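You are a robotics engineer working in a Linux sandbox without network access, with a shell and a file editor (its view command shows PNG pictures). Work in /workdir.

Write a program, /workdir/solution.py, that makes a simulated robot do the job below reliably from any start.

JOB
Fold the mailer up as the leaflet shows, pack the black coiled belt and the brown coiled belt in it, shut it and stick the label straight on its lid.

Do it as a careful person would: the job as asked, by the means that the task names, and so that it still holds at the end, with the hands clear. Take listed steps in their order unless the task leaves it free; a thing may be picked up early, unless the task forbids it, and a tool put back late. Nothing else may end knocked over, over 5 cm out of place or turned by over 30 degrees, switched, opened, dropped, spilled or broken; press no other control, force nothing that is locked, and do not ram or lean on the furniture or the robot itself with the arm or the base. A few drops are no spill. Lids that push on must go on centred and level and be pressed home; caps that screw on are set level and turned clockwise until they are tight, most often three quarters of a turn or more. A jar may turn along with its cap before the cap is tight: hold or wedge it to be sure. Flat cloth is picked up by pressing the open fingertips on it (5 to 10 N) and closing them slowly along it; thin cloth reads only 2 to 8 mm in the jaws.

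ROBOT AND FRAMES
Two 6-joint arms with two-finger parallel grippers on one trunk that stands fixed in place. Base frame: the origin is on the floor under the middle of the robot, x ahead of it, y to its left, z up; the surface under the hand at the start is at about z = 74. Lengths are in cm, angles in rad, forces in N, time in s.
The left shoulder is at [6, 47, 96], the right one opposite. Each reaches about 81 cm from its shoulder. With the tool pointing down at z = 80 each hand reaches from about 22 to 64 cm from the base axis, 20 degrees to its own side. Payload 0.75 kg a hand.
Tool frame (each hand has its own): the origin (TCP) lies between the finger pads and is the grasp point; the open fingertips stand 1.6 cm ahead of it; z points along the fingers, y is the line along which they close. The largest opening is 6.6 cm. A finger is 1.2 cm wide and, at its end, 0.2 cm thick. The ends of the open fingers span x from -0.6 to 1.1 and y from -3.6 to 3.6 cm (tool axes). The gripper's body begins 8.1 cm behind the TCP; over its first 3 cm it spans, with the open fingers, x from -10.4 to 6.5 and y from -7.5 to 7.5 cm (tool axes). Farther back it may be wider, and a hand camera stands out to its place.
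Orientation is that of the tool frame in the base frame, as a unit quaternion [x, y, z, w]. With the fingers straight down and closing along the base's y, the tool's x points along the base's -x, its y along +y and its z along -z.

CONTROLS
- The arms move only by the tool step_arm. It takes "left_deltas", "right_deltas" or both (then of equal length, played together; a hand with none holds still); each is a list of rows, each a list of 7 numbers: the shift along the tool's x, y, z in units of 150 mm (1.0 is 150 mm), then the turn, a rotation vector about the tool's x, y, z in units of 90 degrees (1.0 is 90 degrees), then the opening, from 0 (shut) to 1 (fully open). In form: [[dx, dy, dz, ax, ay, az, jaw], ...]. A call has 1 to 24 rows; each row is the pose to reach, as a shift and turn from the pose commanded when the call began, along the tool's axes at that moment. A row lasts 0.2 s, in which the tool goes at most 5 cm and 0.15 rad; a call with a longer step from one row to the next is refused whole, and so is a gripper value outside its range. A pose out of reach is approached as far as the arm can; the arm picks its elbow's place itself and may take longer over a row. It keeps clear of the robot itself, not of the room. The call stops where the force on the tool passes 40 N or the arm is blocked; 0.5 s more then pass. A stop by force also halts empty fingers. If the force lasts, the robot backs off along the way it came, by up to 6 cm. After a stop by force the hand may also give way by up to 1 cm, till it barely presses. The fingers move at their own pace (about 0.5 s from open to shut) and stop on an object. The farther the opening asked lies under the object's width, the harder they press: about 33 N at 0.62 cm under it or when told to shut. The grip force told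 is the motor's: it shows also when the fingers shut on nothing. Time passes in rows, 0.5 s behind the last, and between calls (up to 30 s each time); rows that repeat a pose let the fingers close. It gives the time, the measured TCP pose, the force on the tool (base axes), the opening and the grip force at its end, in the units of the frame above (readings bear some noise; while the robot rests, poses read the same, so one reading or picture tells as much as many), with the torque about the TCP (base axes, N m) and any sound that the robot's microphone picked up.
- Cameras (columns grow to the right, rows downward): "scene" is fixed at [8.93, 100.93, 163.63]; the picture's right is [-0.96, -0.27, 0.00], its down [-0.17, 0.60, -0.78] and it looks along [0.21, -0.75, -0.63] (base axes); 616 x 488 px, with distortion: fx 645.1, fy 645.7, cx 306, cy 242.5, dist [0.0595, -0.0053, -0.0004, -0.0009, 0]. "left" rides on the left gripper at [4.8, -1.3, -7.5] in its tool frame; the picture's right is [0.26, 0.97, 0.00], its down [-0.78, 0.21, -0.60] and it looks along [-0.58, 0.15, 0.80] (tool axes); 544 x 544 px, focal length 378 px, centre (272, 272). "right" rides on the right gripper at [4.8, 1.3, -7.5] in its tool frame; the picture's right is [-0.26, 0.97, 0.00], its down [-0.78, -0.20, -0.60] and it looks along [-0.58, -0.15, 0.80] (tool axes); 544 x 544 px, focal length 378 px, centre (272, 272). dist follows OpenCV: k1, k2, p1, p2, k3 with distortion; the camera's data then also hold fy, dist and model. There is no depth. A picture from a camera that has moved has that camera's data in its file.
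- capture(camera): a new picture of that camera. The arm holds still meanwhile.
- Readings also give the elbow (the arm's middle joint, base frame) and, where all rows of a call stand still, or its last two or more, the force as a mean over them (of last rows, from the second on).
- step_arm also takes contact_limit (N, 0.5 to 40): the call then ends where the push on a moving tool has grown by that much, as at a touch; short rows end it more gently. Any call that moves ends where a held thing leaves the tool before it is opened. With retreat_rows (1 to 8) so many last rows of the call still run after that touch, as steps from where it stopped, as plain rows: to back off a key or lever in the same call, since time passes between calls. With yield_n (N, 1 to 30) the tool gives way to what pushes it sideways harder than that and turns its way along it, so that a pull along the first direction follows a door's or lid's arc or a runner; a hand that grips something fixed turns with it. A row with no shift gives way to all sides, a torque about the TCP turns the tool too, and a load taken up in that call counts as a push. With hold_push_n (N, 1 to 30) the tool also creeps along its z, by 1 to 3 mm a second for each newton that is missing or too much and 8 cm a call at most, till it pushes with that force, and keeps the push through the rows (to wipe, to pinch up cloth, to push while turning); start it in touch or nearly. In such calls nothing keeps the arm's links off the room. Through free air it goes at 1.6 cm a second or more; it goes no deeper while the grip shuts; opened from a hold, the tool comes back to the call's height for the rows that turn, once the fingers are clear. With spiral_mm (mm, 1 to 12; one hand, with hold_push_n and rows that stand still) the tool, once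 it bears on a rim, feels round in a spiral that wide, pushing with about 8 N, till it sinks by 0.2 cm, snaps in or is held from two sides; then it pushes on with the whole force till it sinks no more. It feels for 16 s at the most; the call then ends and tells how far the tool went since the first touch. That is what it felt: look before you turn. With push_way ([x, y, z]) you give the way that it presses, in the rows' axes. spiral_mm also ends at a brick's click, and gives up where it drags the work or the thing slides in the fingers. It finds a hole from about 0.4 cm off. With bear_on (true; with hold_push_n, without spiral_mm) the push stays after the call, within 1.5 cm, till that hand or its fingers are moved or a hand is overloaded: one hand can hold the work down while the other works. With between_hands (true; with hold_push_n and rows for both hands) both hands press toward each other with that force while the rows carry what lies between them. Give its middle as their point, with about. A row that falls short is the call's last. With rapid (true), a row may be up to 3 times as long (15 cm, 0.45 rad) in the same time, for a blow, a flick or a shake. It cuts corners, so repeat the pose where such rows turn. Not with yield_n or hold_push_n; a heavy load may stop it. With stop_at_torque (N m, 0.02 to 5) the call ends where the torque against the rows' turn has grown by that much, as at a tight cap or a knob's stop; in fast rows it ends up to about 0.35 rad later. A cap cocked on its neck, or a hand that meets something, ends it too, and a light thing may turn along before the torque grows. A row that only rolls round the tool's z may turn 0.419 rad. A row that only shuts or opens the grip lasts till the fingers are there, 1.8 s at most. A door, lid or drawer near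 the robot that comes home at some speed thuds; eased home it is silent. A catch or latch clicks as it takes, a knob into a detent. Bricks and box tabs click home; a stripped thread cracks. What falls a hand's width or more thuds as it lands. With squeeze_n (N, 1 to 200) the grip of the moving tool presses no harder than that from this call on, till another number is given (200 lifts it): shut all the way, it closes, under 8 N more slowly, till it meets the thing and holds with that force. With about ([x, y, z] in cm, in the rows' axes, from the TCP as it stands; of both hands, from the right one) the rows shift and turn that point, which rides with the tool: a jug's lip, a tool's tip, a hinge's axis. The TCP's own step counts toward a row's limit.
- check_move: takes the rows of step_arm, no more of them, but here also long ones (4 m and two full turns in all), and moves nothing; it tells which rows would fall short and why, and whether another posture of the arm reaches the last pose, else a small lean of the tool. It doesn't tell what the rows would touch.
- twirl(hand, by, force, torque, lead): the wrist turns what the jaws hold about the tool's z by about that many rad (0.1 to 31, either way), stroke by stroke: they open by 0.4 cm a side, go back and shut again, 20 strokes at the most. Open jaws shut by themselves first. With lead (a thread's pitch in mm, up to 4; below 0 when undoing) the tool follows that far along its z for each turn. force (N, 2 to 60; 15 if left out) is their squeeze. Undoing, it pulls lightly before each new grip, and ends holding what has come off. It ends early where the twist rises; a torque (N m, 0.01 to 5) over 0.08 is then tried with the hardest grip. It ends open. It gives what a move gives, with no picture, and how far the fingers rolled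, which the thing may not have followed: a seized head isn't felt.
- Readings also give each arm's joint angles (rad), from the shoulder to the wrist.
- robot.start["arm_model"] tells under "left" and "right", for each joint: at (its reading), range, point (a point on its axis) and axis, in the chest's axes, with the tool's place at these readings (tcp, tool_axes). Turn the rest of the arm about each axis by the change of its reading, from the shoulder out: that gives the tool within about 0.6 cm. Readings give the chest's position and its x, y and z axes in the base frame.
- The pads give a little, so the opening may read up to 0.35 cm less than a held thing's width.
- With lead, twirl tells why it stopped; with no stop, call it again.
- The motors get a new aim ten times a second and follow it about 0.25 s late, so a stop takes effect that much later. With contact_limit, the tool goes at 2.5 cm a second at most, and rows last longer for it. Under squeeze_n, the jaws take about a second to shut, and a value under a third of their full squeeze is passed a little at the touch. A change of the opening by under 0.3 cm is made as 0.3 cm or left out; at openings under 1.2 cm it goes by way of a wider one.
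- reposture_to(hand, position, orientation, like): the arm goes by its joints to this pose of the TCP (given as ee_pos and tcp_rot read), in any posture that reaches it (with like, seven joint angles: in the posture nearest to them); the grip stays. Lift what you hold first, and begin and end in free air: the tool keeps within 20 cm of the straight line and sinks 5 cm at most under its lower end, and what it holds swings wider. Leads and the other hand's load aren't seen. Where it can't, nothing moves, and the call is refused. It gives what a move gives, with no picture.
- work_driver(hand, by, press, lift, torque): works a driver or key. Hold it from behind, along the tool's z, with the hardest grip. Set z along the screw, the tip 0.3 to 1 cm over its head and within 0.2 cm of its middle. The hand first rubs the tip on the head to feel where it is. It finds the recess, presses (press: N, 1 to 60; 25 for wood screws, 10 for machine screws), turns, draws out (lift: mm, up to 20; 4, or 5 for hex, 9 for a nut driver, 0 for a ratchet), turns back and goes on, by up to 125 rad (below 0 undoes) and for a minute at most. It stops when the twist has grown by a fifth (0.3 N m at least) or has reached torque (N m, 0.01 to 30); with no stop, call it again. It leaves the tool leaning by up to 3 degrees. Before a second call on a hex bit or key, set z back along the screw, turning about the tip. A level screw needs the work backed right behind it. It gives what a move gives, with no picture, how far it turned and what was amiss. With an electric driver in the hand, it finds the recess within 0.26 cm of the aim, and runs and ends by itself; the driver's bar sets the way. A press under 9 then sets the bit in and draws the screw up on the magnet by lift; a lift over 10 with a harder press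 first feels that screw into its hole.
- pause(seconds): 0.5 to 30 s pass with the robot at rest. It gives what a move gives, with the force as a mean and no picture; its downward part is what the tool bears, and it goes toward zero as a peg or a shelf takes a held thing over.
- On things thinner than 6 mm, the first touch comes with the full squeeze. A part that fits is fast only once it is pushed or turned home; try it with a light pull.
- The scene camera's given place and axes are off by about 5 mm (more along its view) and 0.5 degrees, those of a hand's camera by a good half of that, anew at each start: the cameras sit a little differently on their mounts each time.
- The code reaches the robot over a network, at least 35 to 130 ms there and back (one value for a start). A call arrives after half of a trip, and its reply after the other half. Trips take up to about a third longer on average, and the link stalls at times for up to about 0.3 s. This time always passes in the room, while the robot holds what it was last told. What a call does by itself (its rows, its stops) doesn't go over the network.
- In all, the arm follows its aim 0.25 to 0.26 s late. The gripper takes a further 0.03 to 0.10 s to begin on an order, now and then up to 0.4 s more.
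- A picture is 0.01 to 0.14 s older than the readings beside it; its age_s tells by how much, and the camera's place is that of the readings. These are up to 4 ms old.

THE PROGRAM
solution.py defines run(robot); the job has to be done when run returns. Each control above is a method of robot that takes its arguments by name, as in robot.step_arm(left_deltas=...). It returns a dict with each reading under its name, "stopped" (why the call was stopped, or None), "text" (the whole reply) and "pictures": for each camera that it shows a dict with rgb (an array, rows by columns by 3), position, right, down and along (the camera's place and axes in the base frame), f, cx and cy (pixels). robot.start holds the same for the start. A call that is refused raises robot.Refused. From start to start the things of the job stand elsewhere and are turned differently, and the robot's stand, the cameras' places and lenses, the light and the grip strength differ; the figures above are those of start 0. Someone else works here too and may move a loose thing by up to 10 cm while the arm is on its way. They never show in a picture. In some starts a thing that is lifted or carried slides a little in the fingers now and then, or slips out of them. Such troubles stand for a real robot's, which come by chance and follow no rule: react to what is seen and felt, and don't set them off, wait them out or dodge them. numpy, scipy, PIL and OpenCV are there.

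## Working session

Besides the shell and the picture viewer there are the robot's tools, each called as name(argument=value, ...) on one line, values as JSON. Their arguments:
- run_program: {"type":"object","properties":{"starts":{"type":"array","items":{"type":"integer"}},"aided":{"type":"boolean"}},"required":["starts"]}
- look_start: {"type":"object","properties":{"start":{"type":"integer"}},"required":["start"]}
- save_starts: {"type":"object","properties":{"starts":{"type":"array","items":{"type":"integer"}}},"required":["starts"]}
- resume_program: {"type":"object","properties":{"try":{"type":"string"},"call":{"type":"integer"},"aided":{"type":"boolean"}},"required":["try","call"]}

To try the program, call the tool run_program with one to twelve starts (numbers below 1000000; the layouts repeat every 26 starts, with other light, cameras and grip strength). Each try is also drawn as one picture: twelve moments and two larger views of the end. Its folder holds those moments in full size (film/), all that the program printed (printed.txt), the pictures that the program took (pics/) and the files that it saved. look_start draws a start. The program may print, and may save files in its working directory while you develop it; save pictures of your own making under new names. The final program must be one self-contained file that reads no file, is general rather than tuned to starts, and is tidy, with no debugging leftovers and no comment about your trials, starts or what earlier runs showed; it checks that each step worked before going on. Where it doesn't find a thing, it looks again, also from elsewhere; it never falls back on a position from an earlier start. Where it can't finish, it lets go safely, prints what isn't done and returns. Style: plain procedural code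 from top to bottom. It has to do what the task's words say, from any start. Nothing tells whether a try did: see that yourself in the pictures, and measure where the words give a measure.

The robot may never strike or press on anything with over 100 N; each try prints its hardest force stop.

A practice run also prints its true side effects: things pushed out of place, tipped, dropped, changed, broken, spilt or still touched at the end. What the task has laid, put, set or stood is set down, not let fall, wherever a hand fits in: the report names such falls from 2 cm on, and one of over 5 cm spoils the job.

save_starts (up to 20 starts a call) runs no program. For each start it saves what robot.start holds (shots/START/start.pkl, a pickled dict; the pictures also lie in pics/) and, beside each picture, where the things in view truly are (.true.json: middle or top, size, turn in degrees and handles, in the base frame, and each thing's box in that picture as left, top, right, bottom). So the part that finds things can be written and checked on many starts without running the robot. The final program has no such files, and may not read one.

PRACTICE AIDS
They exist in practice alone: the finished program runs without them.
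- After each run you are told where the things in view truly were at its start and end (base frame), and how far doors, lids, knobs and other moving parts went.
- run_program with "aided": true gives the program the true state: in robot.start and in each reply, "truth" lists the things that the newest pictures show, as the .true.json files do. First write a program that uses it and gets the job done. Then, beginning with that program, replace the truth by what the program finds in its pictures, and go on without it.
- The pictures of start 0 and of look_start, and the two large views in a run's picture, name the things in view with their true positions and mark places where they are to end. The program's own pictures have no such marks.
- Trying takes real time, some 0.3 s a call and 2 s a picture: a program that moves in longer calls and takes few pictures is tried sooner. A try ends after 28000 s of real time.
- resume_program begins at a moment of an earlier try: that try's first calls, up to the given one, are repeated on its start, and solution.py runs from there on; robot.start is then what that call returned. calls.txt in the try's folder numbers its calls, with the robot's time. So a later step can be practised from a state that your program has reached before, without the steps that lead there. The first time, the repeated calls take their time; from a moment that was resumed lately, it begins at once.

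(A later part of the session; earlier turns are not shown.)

```bash
cd /workdir; cat src/d_room.py src/e_track.py
```

```text
# ---------------------------------------------------------------- keeping clear

def shell(near, far):
    """Points on a block between two rectangles (x from, x to, y from, y to, z)."""
    points, layers = [], np.linspace(near, far, int(abs(near[4] - far[4])) + 2)
    for x0, x1, y0, y1, z in layers:
        x, y = np.meshgrid(np.linspace(x0, x1, int(x1 - x0) + 2), np.linspace(y0, y1, int(y1 - y0) + 2))
        outer = np.isin(x, (x0, x1)) | np.isin(y, (y0, y1)) | (z == near[4])
        points += [(a, b, z) for a, b in zip(x[outer], y[outer])]
    return np.array(points)


def panel_points(outline):
    outline = np.float32(outline)
    grid = np.meshgrid(*[np.linspace(a, b, int((b - a) / 0.5) + 2) for a, b in zip(outline.min(0), outline.max(0))])
    return np.array([(x, y, CARD / 2) for x, y in np.reshape(grid, (2, -1)).T
                     if cv2.pointPolygonTest(outline, (float(x), float(y)), True) > -0.05])


FINGER = np.vstack([shell((-0.17, 0.79, 0, 0.2, 1.65), (-0.6, 1.1, 0, 0.35, 0.6)),
                    shell((-0.6, 1.1, 0, 0.35, 0.6), (-2.8, 2.8, 0, 2.6, -5)),
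                    shell((-2.8, 2.8, 0, 2.6, -5), (-2.8, 2.8, 0, 2.6, -7.4))])
HAND_BODY = np.vstack([shell((-2.6, 2.6, -7.6, 7.6, -7.4), (-2.6, 2.6, -7.6, 7.6, -10.3)),
                       shell((2.6, 6.5, -3, 3, -7), (2.6, 6.5, -3, 3, -9.5)),
                       shell((-11, -2.6, -2.2, 2.2, -9.5), (-11, -2.6, -2.2, 2.2, -13.5)),
                       shell((-3.2, 3.2, -3.2, 3.2, -10.3), (-3.2, 3.2, -3.2, 3.2, -23))[::2]])
PANEL_POINTS = {name: panel_points(panel[3]) for name, panel in PANELS.items()}


def hand_points(pose):
    finger = FINGER + pose.jaw * GAP / 2 * Y
    return np.vstack([finger, finger * [1, -1, 1], HAND_BODY]) @ pose.R.T + pose.p


def stacked(poses):
    return np.array([pose.p for pose in poses]), np.array([pose.R for pose in poses])


def mailer_points():
    return placed(np.vstack([folded(name, points, S['fold']) for name, points in PANEL_POINTS.items()]), S['box'])


def map_room(without=()):
    """Note for each place over the map how far it is from the leaflet, the feeder and the belts."""
    heights = S['leaflet'].copy()
    heights[(painted(FEEDER, S['label']) | painted(LABEL, S['label'])) > 0] = FEEDER_HEIGHT
    for colour, belt in S['belts'].items():
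        if colour not in without:
            heights[np.linalg.norm(MAP[..., :2] - belt, axis=2) < BELT_RADIUS + 0.3] = BELT_HEIGHT
    free = np.arange(0, 26, MAP_STEP) >= np.minimum(heights, 18)[..., None]
    S['room'] = np.float32(distance_transform_edt(free) - distance_transform_edt(~free) + 0.5 - free) * MAP_STEP


def room_gap(points):
    cells = np.clip(np.int32((points - MAP[0, 0]) / MAP_STEP + 0.5), 0, np.array(S['room'].shape) - 1)
    return S['room'][cells[..., 0], cells[..., 1], cells[..., 2]]


def hand_gap(points):
    """As `room_gap`, but also from the robot's own trunk."""
    return np.minimum(room_gap(points), np.maximum(points[..., 0] - 15.3, points[..., 2] - 85))


def lack(have, need):
    return np.maximum(need - have, 0) ** 2


def cramp(gaps, need):
    """The cost of gaps that are narrower than is comfortable."""
    return lack(gaps, need) + 20 * lack(gaps, 0.8)


def strain(h, p, R):
    """The cost of poses near or beyond the arm's limits."""
    spare = slack(h, p, R)
    return 50 * lack(spare, 0.2) + 1000 * lack(spare, 0.05)


def crowding(h):
    """A function that tells for poses of a hand how badly they crowd anything or strain the arm."""
    near = cKDTree(np.vstack([mailer_points(), hand_points(S[OTHER[h]]['goal'])]))

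    def measure(poses):
        points = np.array([hand_points(pose) for pose in poses])
        gaps = np.min([near.query(points, distance_upper_bound=2.5)[0], hand_gap(points), points[..., 2] - TABLE], 0)
        return cramp(gaps.min(1), 2.5) + strain(h, *stacked(poses))
    return measure


def leg(h, a, b):
    """Poses on a straight line from a to b, with the wrist turning the way that its joints allow."""
    q0, q1 = inverse(h, a.p, a.R), inverse(h, b.p, b.R)
    n = int(max(np.linalg.norm(b.p - a.p) / 2, abs(q1 - q0).max() / 0.2)) + 1
    return [between(a, b, t)._replace(R=forward(h, q0 + (q1 - q0) * t)[1]) for t in np.arange(1, n) / n] + [b]


def travel(h, pose):
    """Go to a pose through free air, by the clearest of some ways."""
    if 'rehearsal' in S:
        S[h]['goal'] = pose
        return S['rehearsal'][h].append(pose)
    first, measure, out = S[h]['goal']._replace(push=np.zeros(3)), crowding(h), SIDE[h] * box_axes()[:, 1]

    def cost(a, b):
        return measure(leg(h, a, b)).sum() + 0.05 * np.linalg.norm(b.p - a.p)

    def stand_offs(end):
        back, front = -end.R[:, 2], -box_axes()[:, 0]
        return [end._replace(p=end.p + by) for by in (0, 6 * Z, 7 * back, 13 * Z, 4 * back + 9 * out + 4 * Z,
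                                                      6 * back + 13 * out + 10 * Z, 5 * back + 5 * front + 12 * Z)]
    starts, ends = [(cost(first, a), a) for a in stand_offs(first)], [(cost(b, pose), b) for b in stand_offs(pose)]
    best = (np.inf, None, None)
    for least, a, b in sorted([(c + d, a, b) for c, a in starts for d, b in ends], key=lambda way: way[0]):
        if least + 0.05 * np.linalg.norm(b.p - a.p) < best[0] - 0.2:
            best = min(best, (least + cost(a, b), a, b), key=lambda way: way[0])
    _, a, b = best
    move(step=4, **{h: [way for way in (a, *leg(h, a, b)[1:-1:2], b, pose) if way is not first]})


def park(h):
    if 'rehearsal' not in S:
        travel(h, park_pose(h))


# ---------------------------------------------------------------- finding room for a step

def rehearse(steps, sliding=False):
    """Think steps through: the poses that each hand would take and the points that the mailer would cover."""
    before = dict(S)
    S.update({key: copy.copy(S[key]) for key in ('fold', 'belts', 'locked', *HANDS)},
             rehearsal=dict(left=[], right=[], card=[], sliding=sliding))
    try:
        for step, *args in steps:
            step(*args)
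        S['rehearsal']['card'].append(mailer_points())
        return S['rehearsal']
    finally:
        S.clear()
        S.update(before)


def undersides(clouds):
    """Of many points, the lowest over each square cm."""
    points = np.vstack(clouds)
    points = points[np.argsort(points[:, 2])]
    return points[np.unique(np.round(points[:, :2]) @ [1000, 1], return_index=True)[1]]


def carried(points, boxes):
    """Where points get to that ride with the mailer to each of several places."""
    turns = Rotation.from_rotvec(boxes[:, 2:] * Z).as_matrix()
    return to_box(points) @ turns.transpose(0, 2, 1) + np.c_[boxes[:, :2], np.full(len(boxes), TABLE)][:, None]


def strain_at(h, poses, boxes):
    """The worst strain of poses that ride with the mailer, for each of several places."""
    (p, R), turns = stacked(poses), Rotation.from_rotvec((boxes[:, 2:] - S['box'][2]) * Z).as_matrix()
    return strain(h, carried(p, boxes), turns[:, None] @ R).max(1)


def place_cost(steps):
    """A function that tells for places of the mailer how cramped and strained some steps would be there."""
    need = rehearse(steps)
    poses = {h: need[h][::1 + len(need[h]) // 80] + need[h][-1:] + [S[h]['goal']] * (S[h]['holds'] == 'pinch')
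             for h in HANDS}
    hands = undersides([hand_points(pose) for h in HANDS for pose in poses[h]])
    card = undersides([mailer_points(), *need['card']])[::2]
    feet = np.vstack([hands[hands[:, 2] < TABLE + 0.7], placed([(x, y, 0) for x, y in PANELS['floor'][3]], S['box'])])
    return lambda boxes: (cramp(hand_gap(carried(hands, boxes)).min(1), 2) + cramp(room_gap(carried(card, boxes)).min(1), 1.7)
                          + cramp((carried(feet, boxes)[..., :2] @ S['edge'][0]).min(1) - S['edge'][1], 2.5)
                          + sum(strain_at(h, poses[h], boxes) for h in HANDS if poses[h]))


def best_place(steps, later=()):
    """The cost and the place of the mailer at which some steps go best; later ones count for a little."""
    here, now = S['box'], place_cost(steps)
    if now(here[None])[0] < 0.9:
        return 0, here
    ahead = place_cost([*steps, *later]) if later else now
    load = undersides([mailer_points(), *(hand_points(S[h]['goal']) for h in HANDS if S[h]['holds'] == 'pinch')])[::2]
    room = min(1.0, room_gap(load).min())

    def cost(boxes):
        sweep = np.min([room_gap(carried(load, here + t * (boxes - here))).min(1) for t in (0.2, 0.4, 0.6, 0.8)], 0)
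        return (now(boxes) + 0.5 * np.log1p(ahead(boxes)) + 40 * lack(sweep, room)
                + 0.005 * np.linalg.norm((boxes - here) * [1, 1, 15], axis=1))
    grid, best = np.mgrid[-7:8, -7:8, -4:5].reshape(3, -1).T * [1, 1, 0.07], here
    for boxes in (3 * grid, grid[abs(grid[:, :2]).max(1) < 5]):
        best = best + boxes[cost(best + boxes).argmin()]
    stay, go = now(np.array([here, best]))
    return (go, best) if go < 0.8 * stay - 0.3 else (stay, here)


def watch(h, target, way, distance):
    """Take a picture of a point from about this direction."""
    rng, now = np.random.default_rng(0), inverse(h, *S[h]['goal'][:2])
    poses = [viewing_pose(target, distance, rng.normal(-way[:2] / way[2], 0.45), rng.uniform(-150, 150))
             for _ in range(400)]
    p, R = stacked(poses)
    costs = (12 * np.linalg.norm(R @ unit([0.42, 0, -0.9]) - unit(way), axis=1) + 500 * lack(slack(h, p, R), 0.25)
             + 0.5 * np.linalg.norm(inverse(h, p, R).T - now, axis=1) + 2 * lack(1.3, abs(inverse(h, p, R)[3])))
    few = np.argsort(costs)[:25]
    travel(h, poses[few[np.argmin(costs[few] + 2 * crowding(h)([poses[i] for i in few]))]])
    return look(h)


# ---------------------------------------------------------------- following the mailer

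def track(views):
    pass


def observe(h):
    """Look at the mailer with a free hand and bring its place and its creases' angles up to date."""
    if 'rehearsal' not in S:
        middle = to_base([1, 3 * SIDE[h], 4])
        track([watch(h, middle, box_axes() @ mirror(h) @ way, 31) for way in ([-0.42, 0.2, 0.88], [-0.12, 0.74, 0.66])])
```

```bash
cd /workdir; cat src/f_hold.py src/g_fold.py
```

```text
# ---------------------------------------------------------------- holding the mailer

def raised(pose, by):
    return pose._replace(p=pose.p + by * Z, push=np.zeros(3))


def drawn_back(pose, by):
    return pose._replace(p=pose.p - by * pose.R[:, 2], push=np.zeros(3))


def touch_down(h, point, R, jaw, finger=0):
    """Set a fingertip on the surface at a point; returns the height at which it reads there."""
    level = np.array(point, float) + (0.48 * abs(R[2, 0]) + 0.28 * abs(R[2, 1])) * Z
    travel(h, at(h, level + 3 * Z, R, jaw, finger))
    move(**{h: at(h, level + 1.2 * Z, R, jaw, finger)})
    move(step=0.4, **{h: at(h, level - 0.35 * Z, R, jaw, finger)})
    return tip(h, finger)[2]


def hold(h, point, R, force, jaw=0.0):
    """Press the mailer on the table with the fingertips."""
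    if not S[h]['holds']:
        level = touch_down(h, point, R, jaw)
        move(**{h: at(h, [*point[:2], level], R, jaw, push=-force * Z)})
        S[h]['holds'] = 'press'


def lift_off(h, height=3.0):
    goal, S[h]['holds'] = S[h]['goal'], None
    move(**{h: [raised(goal, 0), raised(goal, 1), raised(goal, height)]})


def pinch(h, pose, jaw, run):
    """Come along the fingers to a pose, with them so far open, and shut them."""
    travel(h, drawn_back(pose._replace(jaw=jaw), run))
    move(step=1.2, rest=2, **{h: [pose._replace(jaw=jaw), pose]})
    S[h]['holds'] = 'pinch'


def let_go(h, jaw, run=5):
    goal, S[h]['holds'] = drawn_back(S[h]['goal'], 0), None
    move(**{h: [goal, goal._replace(jaw=jaw), goal._replace(jaw=jaw), drawn_back(goal._replace(jaw=jaw), run)]})


def grip_side_wall(h):
    """Hold the mailer by a finished side wall."""
    if S[h]['holds'] != 'pinch':
        pinch(h, at(h, [-1.3, 8.48, 4.5], leaning(-44, 0)), 0.5, 6)
        move(**{h: S[h]['goal']._replace(push=-20 * Z)})


def release(h):
    if S[h]['holds'] == 'pinch':
        let_go(h, 0.5, 6)
    elif S[h]['holds']:
        lift_off(h)


# ---------------------------------------------------------------- shifting the mailer

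def carry(h, place):
    """Take the mailer along with the hand that holds it."""
    goal, way = S[h]['goal'], []
    p, R, push = to_box(goal.p), box_axes().T @ goal.R, goal.push * (S[h]['holds'] == 'press')
    for S['box'] in np.linspace(S['box'], place, 7):
        way.append(Pose(to_base(p), box_axes() @ R, goal.jaw, push))
    move(step=0.9, **{h: way + [way[-1]._replace(push=goal.push)]})


def drag(place):
    """Slide and turn the mailer with two fingertips pressed on its floor.  Returns the hand that did it."""
    for h in HANDS:
        release(h)
        park(h)
    path, card = np.linspace(S['box'], place, 7), mailer_points()
    walls = cKDTree(card[card[:, 2] > TABLE + 1])

    def cost(h, point, R):
        pose = at(h, point, R, 0.9)
        points = hand_points(pose)[::2]
        return (strain_at(h, [pose, raised(pose, 4)], path).max() + cramp(hand_gap(carried(points, path)).min(), 2)
                + cramp(walls.query(points, distance_upper_bound=2)[0].min(), 2) + 0.3 * (1 + R[2, 2]))
    h, point, R = min(((h, [x, y, CARD], pitched(np.array([cos(a), sin(a), 0]), 0, 1, lean))
                       for h in HANDS for x in (-1.5, 1.5) for y in (-4.5, 0, 4.5) for a in range(0, 360, 30)
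                       for lean in (-30, -15, 0, 15, 30)), key=lambda grip: cost(*grip))
    note('drag', h, point, cost(h, point, R))
    hold(h, point, R, 10, 0.9)
    carry(h, place)
    move(**{h: [S[h]['goal']._replace(push=-force * Z) for force in (8, 6, 5, 4, 3, 2, 1)]})
    lift_off(h, 4)
    return h


def make_room(*steps):
    """Shift the mailer, if need be, to where some steps can be done."""
    if 'rehearsal' in S and not S['rehearsal']['sliding']:
        return
    for _ in range(3):
        place = best_place(steps, [(fold_the_rest if S['locked'] else fold_first_corner,)])[1]
        if place is S['box']:
            return
        holder = next((h for h in HANDS if S[h]['holds'] == 'pinch'), None)
        if 'rehearsal' in S:
            for S['box'] in np.linspace(S['box'], place, 7):
                S['rehearsal']['card'].append(mailer_points())
            return
        if holder:
            park(OTHER[holder])
            carry(holder, place)
        observe(OTHER[holder] if holder else drag(place))


def take_over(h):
    """Let this hand alone hold the mailer, by its side wall."""
    if S[h]['holds'] != 'pinch':
        make_room((release, OTHER[h]), (grip_side_wall, h))
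        release(OTHER[h])
        grip_side_wall(h)
        observe(OTHER[h])


# ---------------------------------------------------------------- bending panels

def own(h, name):
    """A panel's full name; of a pair, the one on this hand's side is meant."""
    return name if name in PANELS else h + ' ' + name


def angle(h, name):
    return S['fold'][own(h, name)]


def bent(h, fold):
    return {**S['fold'], **{own(h, name): a for name, a in fold.items()}}


def expect(h, fold):
    S['fold'] = bent(h, fold)


def spot(h, name, point, fold):
    """Where a point of the flat blank is at these crease angles, in the terms of `at`."""
    return mirror(h) @ folded(own(h, name), mirror(h) @ point, bent(h, fold))


def axes(h, name, fold):
    """How a panel is turned at these crease angles, in the terms of `at`."""
    return mirror(h) @ panel_pose(own(h, name), bent(h, fold))[0] @ mirror(h)


def bend(h, folds, pose_for, step=1.5):
    """Move the hand as `pose_for` says while the creases go through these angles."""
    way, last = [], {name: angle(h, name) for fold in folds for name in fold}
    for fold in folds:
        stages = [{name: a + u * (fold.get(name, a) - a) for name, a in last.items()} for u in np.arange(1, 7) / 6]
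        way, last = way + [pose_for(stage) for stage in stages], stages[-1]
    expect(h, last)
    move(step=step, **{h: way})


def pinched(h, name, point, R):
    """For `bend`: the shut hand keeps its place and its axes on a panel."""
    return lambda fold: at(h, spot(h, name, point, fold), axes(h, name, fold) @ R)


def pitched(out, pitch, finger, side=0):
    """Tool axes that close along `out` and lean that way, with the given finger as the outer one."""
    along = out * sin(pitch) + Z * cos(pitch)
    return frame(-along * cos(side) - np.cross(Z, out) * sin(side), finger * (out * cos(pitch) - Z * sin(pitch)))


def pry(h, foot, out, reach, finger, top, force):
    """Bend a flat panel up to an angle with a fingertip that presses on its edge, so that it stays a little raised.

    `foot` lies under the crease, and the edge lies `reach` from it along `out`.  The finger pushes towards the
    other hand, which braces itself against it, so that the mailer neither turns nor slides.
    """
    foot, R = np.array([*foot, 0.0]), pitched(out, 9, finger)
    foot = foot + touch_down(h, foot + (reach + 0.8) * out, R, 0.7, finger) * Z
    other = S[OTHER[h]]['goal']
    held, across = mirror(h) @ to_box(other.p + other.R @ tip_in_tool(0, 0)) - foot, np.cross(Z, out)
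    skew = held @ across / (reach - held @ out) * across

    def radial(a):
        return cos(a) * out + sin(a) * Z

    def on_arc(a, r, push=(0, 0, 0)):
        return at(h, foot + r * radial(a), R, 0.7, finger, push)

    def radius():
        d = tip(h, finger) - foot
        return np.hypot(d[2], d @ out)
    braced = other._replace(push=other.push + 5 * box_axes() @ mirror(h) @ (out - skew))
    move(step=0.3, **{h: [on_arc(0, reach - 0.1, f * (skew - out) - 10 * Z) for f in (force / 2, force)],
                      OTHER[h]: [other, braced]})
    edge = radius()
    for a in np.linspace(0, top, int(top / 11) + 1)[1:]:
        push = 3 * radial(a + 90) + force * np.interp(a, [32, 80], [1, 0.5]) * (cos(a) * skew - radial(a))
        move(step=0.5, **{h: on_arc(a, edge - 0.1, push)})
        if radius() < edge - 0.7:
            break
    note('pry', edge - reach, a, radius() - edge)
    move(step=1, **{h: [on_arc(a, edge + 0.3), on_arc(a, edge + 1.3), on_arc(35, reach + 2.5)], OTHER[h]: other})


def scoop(h, foot, out, reach, finger, pitch, depth, side=0):
    """Run the outer finger under a lifted edge and raise the panel till it lies on the pad."""
    foot, R = np.array([*foot, 0.0]), pitched(out, pitch, finger, side)
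    level = touch_down(h, foot + (reach + 0.8) * out, R, 1.0, finger)
    along = sin(pitch) * out + cos(pitch) * Z
    way = [at(h, foot + (reach - 0.3) * out + level * Z, R, 1.0, finger, -3 * Z)]
    for a in np.linspace(0, 90 - pitch, 7)[1:]:
        edge = foot + reach * (cos(a) * out + sin(a) * Z) + CARD / 2 * Z
        under = min(depth, (edge[2] - level) / cos(pitch))
        way.append(at(h, edge - under * along - 0.4 * (1 - a / (90 - pitch)) * out, R, 1.0, finger))
    move(step=0.6, **{h: way})


def do(h, holding, step, done):
    """Unless it is done already: make room for a step, do it while the other hand holds, and see that it has worked."""
    if done():
        return
    make_room((holding, OTHER[h]), (step, h))
    holding(OTHER[h])
    step(h)
    observe(h)
    if not done():
        raise Trouble(step.__name__.replace('_', ' ') + ' did not work')
# ---------------------------------------------------------------- the long walls

def ear_grip(h, x, slant):
    return pinched(h, 'back ear', [x, 10.05, CARD / 2], frame([-sin(slant), -cos(slant), 0], -Z))


def hold_back_wall(h):
    hold(h, [7.0, 3, CARD], leaning(0, 30, 0), 28, 0.8)


def pick_up_back_wall(h):
    """Get the flat back ear between the fingers and lift the wall by it."""
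    if angle(h, 'back ear') < 8:
        pry(h, [7.6, 8.48], Y, 4.57, 1, 45, 12 + S['effort'])
    scoop(h, [7.4, 8.48], Y, 4.57, 1, 35, 3.0, side=-35)
    expect(h, {'back ear': 55})
    move(step=1.2, rest=2, **{h: ear_grip(h, 7.4, 35)({})})
    S[h]['holds'] = 'pinch'
    release(OTHER[h])
    park(OTHER[h])
    bend(h, [{'back': 45, 'back ear': 32}, {'back': 75, 'back ear': 18}], ear_grip(h, 7.4, 35))


def crease_back_wall(h):
    """Bend the wall so far that it stays half up, which leaves room for a hand over the floor."""
    bend(h, [{'back': 104, 'back ear': 13}], ear_grip(h, 7.4, 35))
    wait(10)
    bend(h, [{'back': 64, 'back ear': 25}], ear_grip(h, 7.4, 35))
    let_go(h, 0.6)
    expect(h, {'back': 54, 'back ear': 32})


def raise_back_wall():
    h = 'left'
    if 'rehearsal' not in S or S['rehearsal']['sliding']:
        h = min(HANDS, key=lambda h: best_place([(hold_back_wall, OTHER[h]), (pick_up_back_wall, h)])[0] - 0.5 * SIDE[h])
    make_room((hold_back_wall, OTHER[h]), (pick_up_back_wall, h))
    hold_back_wall(OTHER[h])
    pick_up_back_wall(h)
    make_room((crease_back_wall, h))
    crease_back_wall(h)
    observe(h)


def hold_for_front_wall(h):
    hold(h, [3.5, 7, CARD], leaning(0, 38, 40), 28)


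def pry_front_wall(h):
    pry(h, [-5.15, -2.6], -X, 5.85, -1, 66, 15 + S['effort'])
    expect(h, {'front': 25})


def overfold_front_wall(h):
    """Push the wall far past upright, so that it springs back to upright."""
    R, rest = pitched(-X, 20, -1), angle(h, 'front')

    def pushing(fold, force=1):
        a = fold['front']
        point = spot(h, 'front', [-5.15 - np.interp(a, [8, 30, 60], [5.6, 5.0, 4.5]), 2.5, -0.1], fold)
        return at(h, point, R, 0.5, -1, force * a / 25 * axes(h, 'front', fold)[:, 2])
    if rest < 40:
        level = touch_down(h, [-11.9, 2.5, 0], R, 0.5, -1)
        move(step=0.4, **{h: at(h, [-10.8, 2.5, level], R, 0.5, -1, -3 * Z)})
    else:
        travel(h, drawn_back(pushing({'front': rest - 20}), 3))
    expect(h, {'front': 8 if rest < 40 else rest - 20})
    bend(h, [{'front': a} for a in (30, 60, 90, 146 + 4 * S['effort']) if a > rest - 20], pushing, step=0.8)
    wait(10)
    bend(h, [{'front': 100}, {'front': 74}], lambda fold: pushing(fold, 0))
    expect(h, {'front': 86})
    lift_off(h, 4)


def stand_front_wall(h):
    do(h, hold_for_front_wall, pry_front_wall, lambda: angle(h, 'front') > 7)
    do(h, hold_for_front_wall, overfold_front_wall, lambda: angle(h, 'front') > 77)
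    release(OTHER[h])


def overfold_back_wall(h):
    grip = ear_grip(h, 8.4, 30)
    pinch(h, grip({}), 0.45, 5.5)
    halfway = {'back': 120, 'back ear': -45}
    bend(h, [{'back': 90, 'back ear': -12}, halfway, {'back': 154 + 3 * S['effort'], 'back ear': -68}], grip)
    wait(10)
    bend(h, [halfway, {'back': 88, 'back ear': -15}], grip)
    let_go(h, 0.3)
    expect(h, {'back': 82, 'back ear': -8})


def stand_back_wall(h):
    do(h, park, overfold_back_wall, lambda: angle(h, 'back') > 74)


# ---------------------------------------------------------------- the side walls

def fold_ear(h, wall):
    name, out = wall + ' ear', 1 if wall == 'back' else -1

    def pushing(fold):
        a = fold[name]
        point = [out * np.interp(a, [30, 120], [6.3, 7.0]), np.interp(a, [0, 90], [12.1, 11.8]), -0.6]
        R = leaning(np.interp(a, [60, 120], [-4, -17 * out]), 48, 35)
        return at(h, spot(h, name, point, fold) + np.clip(a / 150, 0, 0.5) * Z, R)
    start = {name: angle(h, name) - 18}
    travel(h, drawn_back(pushing(start), 5))
    move(**{h: pushing(start)})
    expect(h, start)
    bend(h, [{name: 60}, {name: 160 + 3 * S['effort']}], pushing, step=1)
    wait(8)
    bend(h, [{name: 72}], pushing)
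    expect(h, {name: 88})
    let_go(h, 0.0)


def fold_ears(h):
    for wall in ('back', 'front'):
        if angle(h, wall + ' ear') < 76:
            fold_ear(h, wall)


def right_front_wall(h):
    def pushing(fold):
        return at(h, spot(h, 'front', [-8.6, 7.2, -0.5], fold), leaning(-12, 50, 35))
    start = {'front': angle(h, 'front') - 14}
    travel(h, drawn_back(pushing(start), 5))
    move(**{h: pushing(start)})
    expect(h, start)
    bend(h, [{'front': 97}], pushing, step=0.6)
    bend(h, [{'front': 70}], pushing)
    expect(h, {'front': 86})
    let_go(h, 0.0, 8)


def right_back_wall(h):
    def pushing(fold, aside=0):
        return at(h, spot(h, 'wing', [17.5, 10.3 + aside, -0.5], fold), leaning(15, 35, 105))
    start = {'back': angle(h, 'back') - 9}
    travel(h, pushing(start, 5))
    move(**{h: pushing(start)})
    expect(h, start)
    bend(h, [{'back': 94, 'lid': 10}], pushing, step=0.8)
    bend(h, [{'back': 76, 'lid': 0}], pushing)
    move(**{h: pushing({}, 6)})
    expect(h, {'back': 84})


def lift_side_wall(h):
    """Pry the flat side flap up by its end and lift it so that its creases stay bent."""
    def lifting(fold):
        d = np.interp(fold['outer'] + fold['top'], [40, 100], [3.4, 1.4])
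        return at(h, spot(h, 'inner', [-2.2, 15.4 + d, -0.1], fold), pitched(Y, 40, 1, fold['outer'] / 7), 1.0, 1,
                  np.interp(fold['top'], [10, 30], [0, 5]) * axes(h, 'inner', fold)[:, 2])
    if spot(h, 'inner', [0, 20.8, 0], {})[2] < 0.8:
        pry(h, [-2.2, 15.4], Y, 5.4, 1, 50, 12 + S['effort'])
    scoop(h, [-2.2, 15.4], Y, 5.4, 1, 40, 2.0)
    expect(h, {'outer': 0, 'top': 0, 'inner': 50})
    bend(h, [{'outer': 40, 'top': 8, 'inner': 20}, {'outer': 90, 'top': 15, 'inner': 22}, {'top': 45, 'inner': 28},
             {'top': 88, 'inner': 30}], lifting, step=1)
    wait(5)
    bend(h, [{'outer': 85, 'top': 50, 'inner': 15}, {'outer': 35, 'top': 40, 'inner': 10}], lifting)
    let_go(h, 1.0, 7)
    expect(h, {'outer': 50, 'top': 45, 'inner': 12})


def roll_side_wall(h):
    """Roll the flap over the ears with one finger, squeeze the double wall and draw it down till its tab clicks."""
    R, clicks = leaning(-8, 0, -90), S['clicks']

    def rolling(fold):
        facing = fold['outer'] + fold['top'] + fold['inner']
        point = spot(h, 'inner', [-1, 15.4 + np.interp(facing, [140, 215], [2.6, 3.9]), -0.1], fold)
        return at(h, point, R, np.interp(facing, [200, 215], [1, (9.2 - point[1]) / GAP]), 1)
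    first = {'outer': angle(h, 'outer') - 12, 'top': angle(h, 'top'), 'inner': angle(h, 'inner')}
    travel(h, rolling(first)._replace(p=rolling(first).p + 1.5 * SIDE[h] * box_axes()[:, 1]))
    expect(h, first)
    bend(h, [{'outer': 92, 'top': 65, 'inner': 22}, {'outer': 91, 'top': 86, 'inner': 40},
             {'outer': 90, 'inner': 76}], rolling, step=1)
    move(step=0.5, rest=2, **{h: at(h, [-1, 8.48, 3.0], R)})
    move(rest=4, options=dict(squeeze_n=9), **{h: at(h, [-1, 8.48, 3.0], R)})
    move(step=0.25, **{h: [at(h, [-1, 8.48, z], R, push=-10 * Z) for z in (2.8, 2.0)]})
    move(options=dict(squeeze_n=200), **{h: at(h, [-1, 8.48, 2.0], R, 0.4)})
    expect(h, {'top': 90, 'inner': 90})
    let_go(h, 0.4, 7)
    if S['clicks'] > clicks:
        S['locked'].add(h)


def press_side_wall(h):
    R, clicks = leaning(-8, 0, -45), S['clicks']
    travel(h, at(h, [-1, 8.35, 9], R))
    move(step=0.5, **{h: [at(h, [-1, 8.35, 6.3], R), at(h, [-1, 8.35, 6.2], R, push=-(26 + 3 * S['effort']) * Z)]})
    lift_off(h)
    if S['clicks'] > clicks or S['effort'] > 1 or 'rehearsal' in S:
        S['locked'].add(h)


def side_stands(h):
    return angle(h, 'outer') > 80 and angle(h, 'top') + angle(h, 'inner') > 165


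def hold_for_side(h):
    if h in S['locked']:
        grip_side_wall(h)
    else:
        hold(h, [-0.8, 7, CARD], leaning(-10, 42, 103), 26)


def build_side(h):
    second = OTHER[h] in S['locked']
    if second:
        take_over(OTHER[h])
    if not side_stands(h):
        do(h, hold_for_side, fold_ears, lambda: min(angle(h, 'front ear'), angle(h, 'back ear')) > 75)
        do(h, hold_for_side, right_front_wall, lambda: second or angle(h, 'front') > 81)
        do(h, hold_for_side, right_back_wall, lambda: second or angle(h, 'back') > 80)
        do(h, hold_for_side, lift_side_wall, lambda: angle(h, 'outer') > 25 and angle(h, 'top') > 20)
        do(h, hold_for_side, roll_side_wall, lambda: side_stands(h))
    do(h, hold_for_side, press_side_wall, lambda: h in S['locked'] and side_stands(h))


# ---------------------------------------------------------------- the lid's flaps

def fold_tuck_flap(h):
    """Bend the flap so that it rests short of square and will spring against the front wall."""
    grip = pinched(h, 'tuck', [23.2, 4.9, CARD / 2], frame([-sin(20), -cos(20), 0], Z))
    pinch(h, grip({}), 0.6, 5.5)
    bend(h, [{'tuck': 60, 'lid': -8}, {'tuck': 120 + 5 * S['effort'], 'lid': -15}], grip)
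    wait(5)
    bend(h, [{'tuck': 70, 'lid': -5}], grip)
    let_go(h, 0.4, 6)


def fold_wing(h):
    def pushing(fold):
        a = fold['wing']
        point = [15.6, np.interp(a, [40, 100], [11.8, 11.4]), np.interp(a, [0, 40, 130], [-0.6, 0, -0.5])]
        lid = angle(h, 'lid') + 6 * cos(a) * np.clip(a / 30, 0, 1)
        return at(h, spot(h, 'wing', point, {**fold, 'lid': lid}), leaning(np.interp(a, [30, 130], [5, -22]), 55, 35),
                  push=np.interp(a, [0, 30], [0, 3]) * axes(h, 'wing', fold)[:, 2])
    start = {'wing': angle(h, 'wing') - 20}
    travel(h, drawn_back(pushing(start), 4))
    move(**{h: pushing(start)})
    expect(h, start)
    bend(h, [{'wing': 60}, {'wing': 165 + 3 * S['effort']}], pushing, step=1)
    wait(8)
    bend(h, [{'wing': 70}], pushing)
    expect(h, {'wing': 96})
    let_go(h, 0.0)


def fold_lid_flaps(h):
    take_over(OTHER[h])
    do(h, grip_side_wall, fold_tuck_flap, lambda: angle(h, 'tuck') > 52)
    do(h, grip_side_wall, fold_wing, lambda: angle(h, 'wing') > 86)
```

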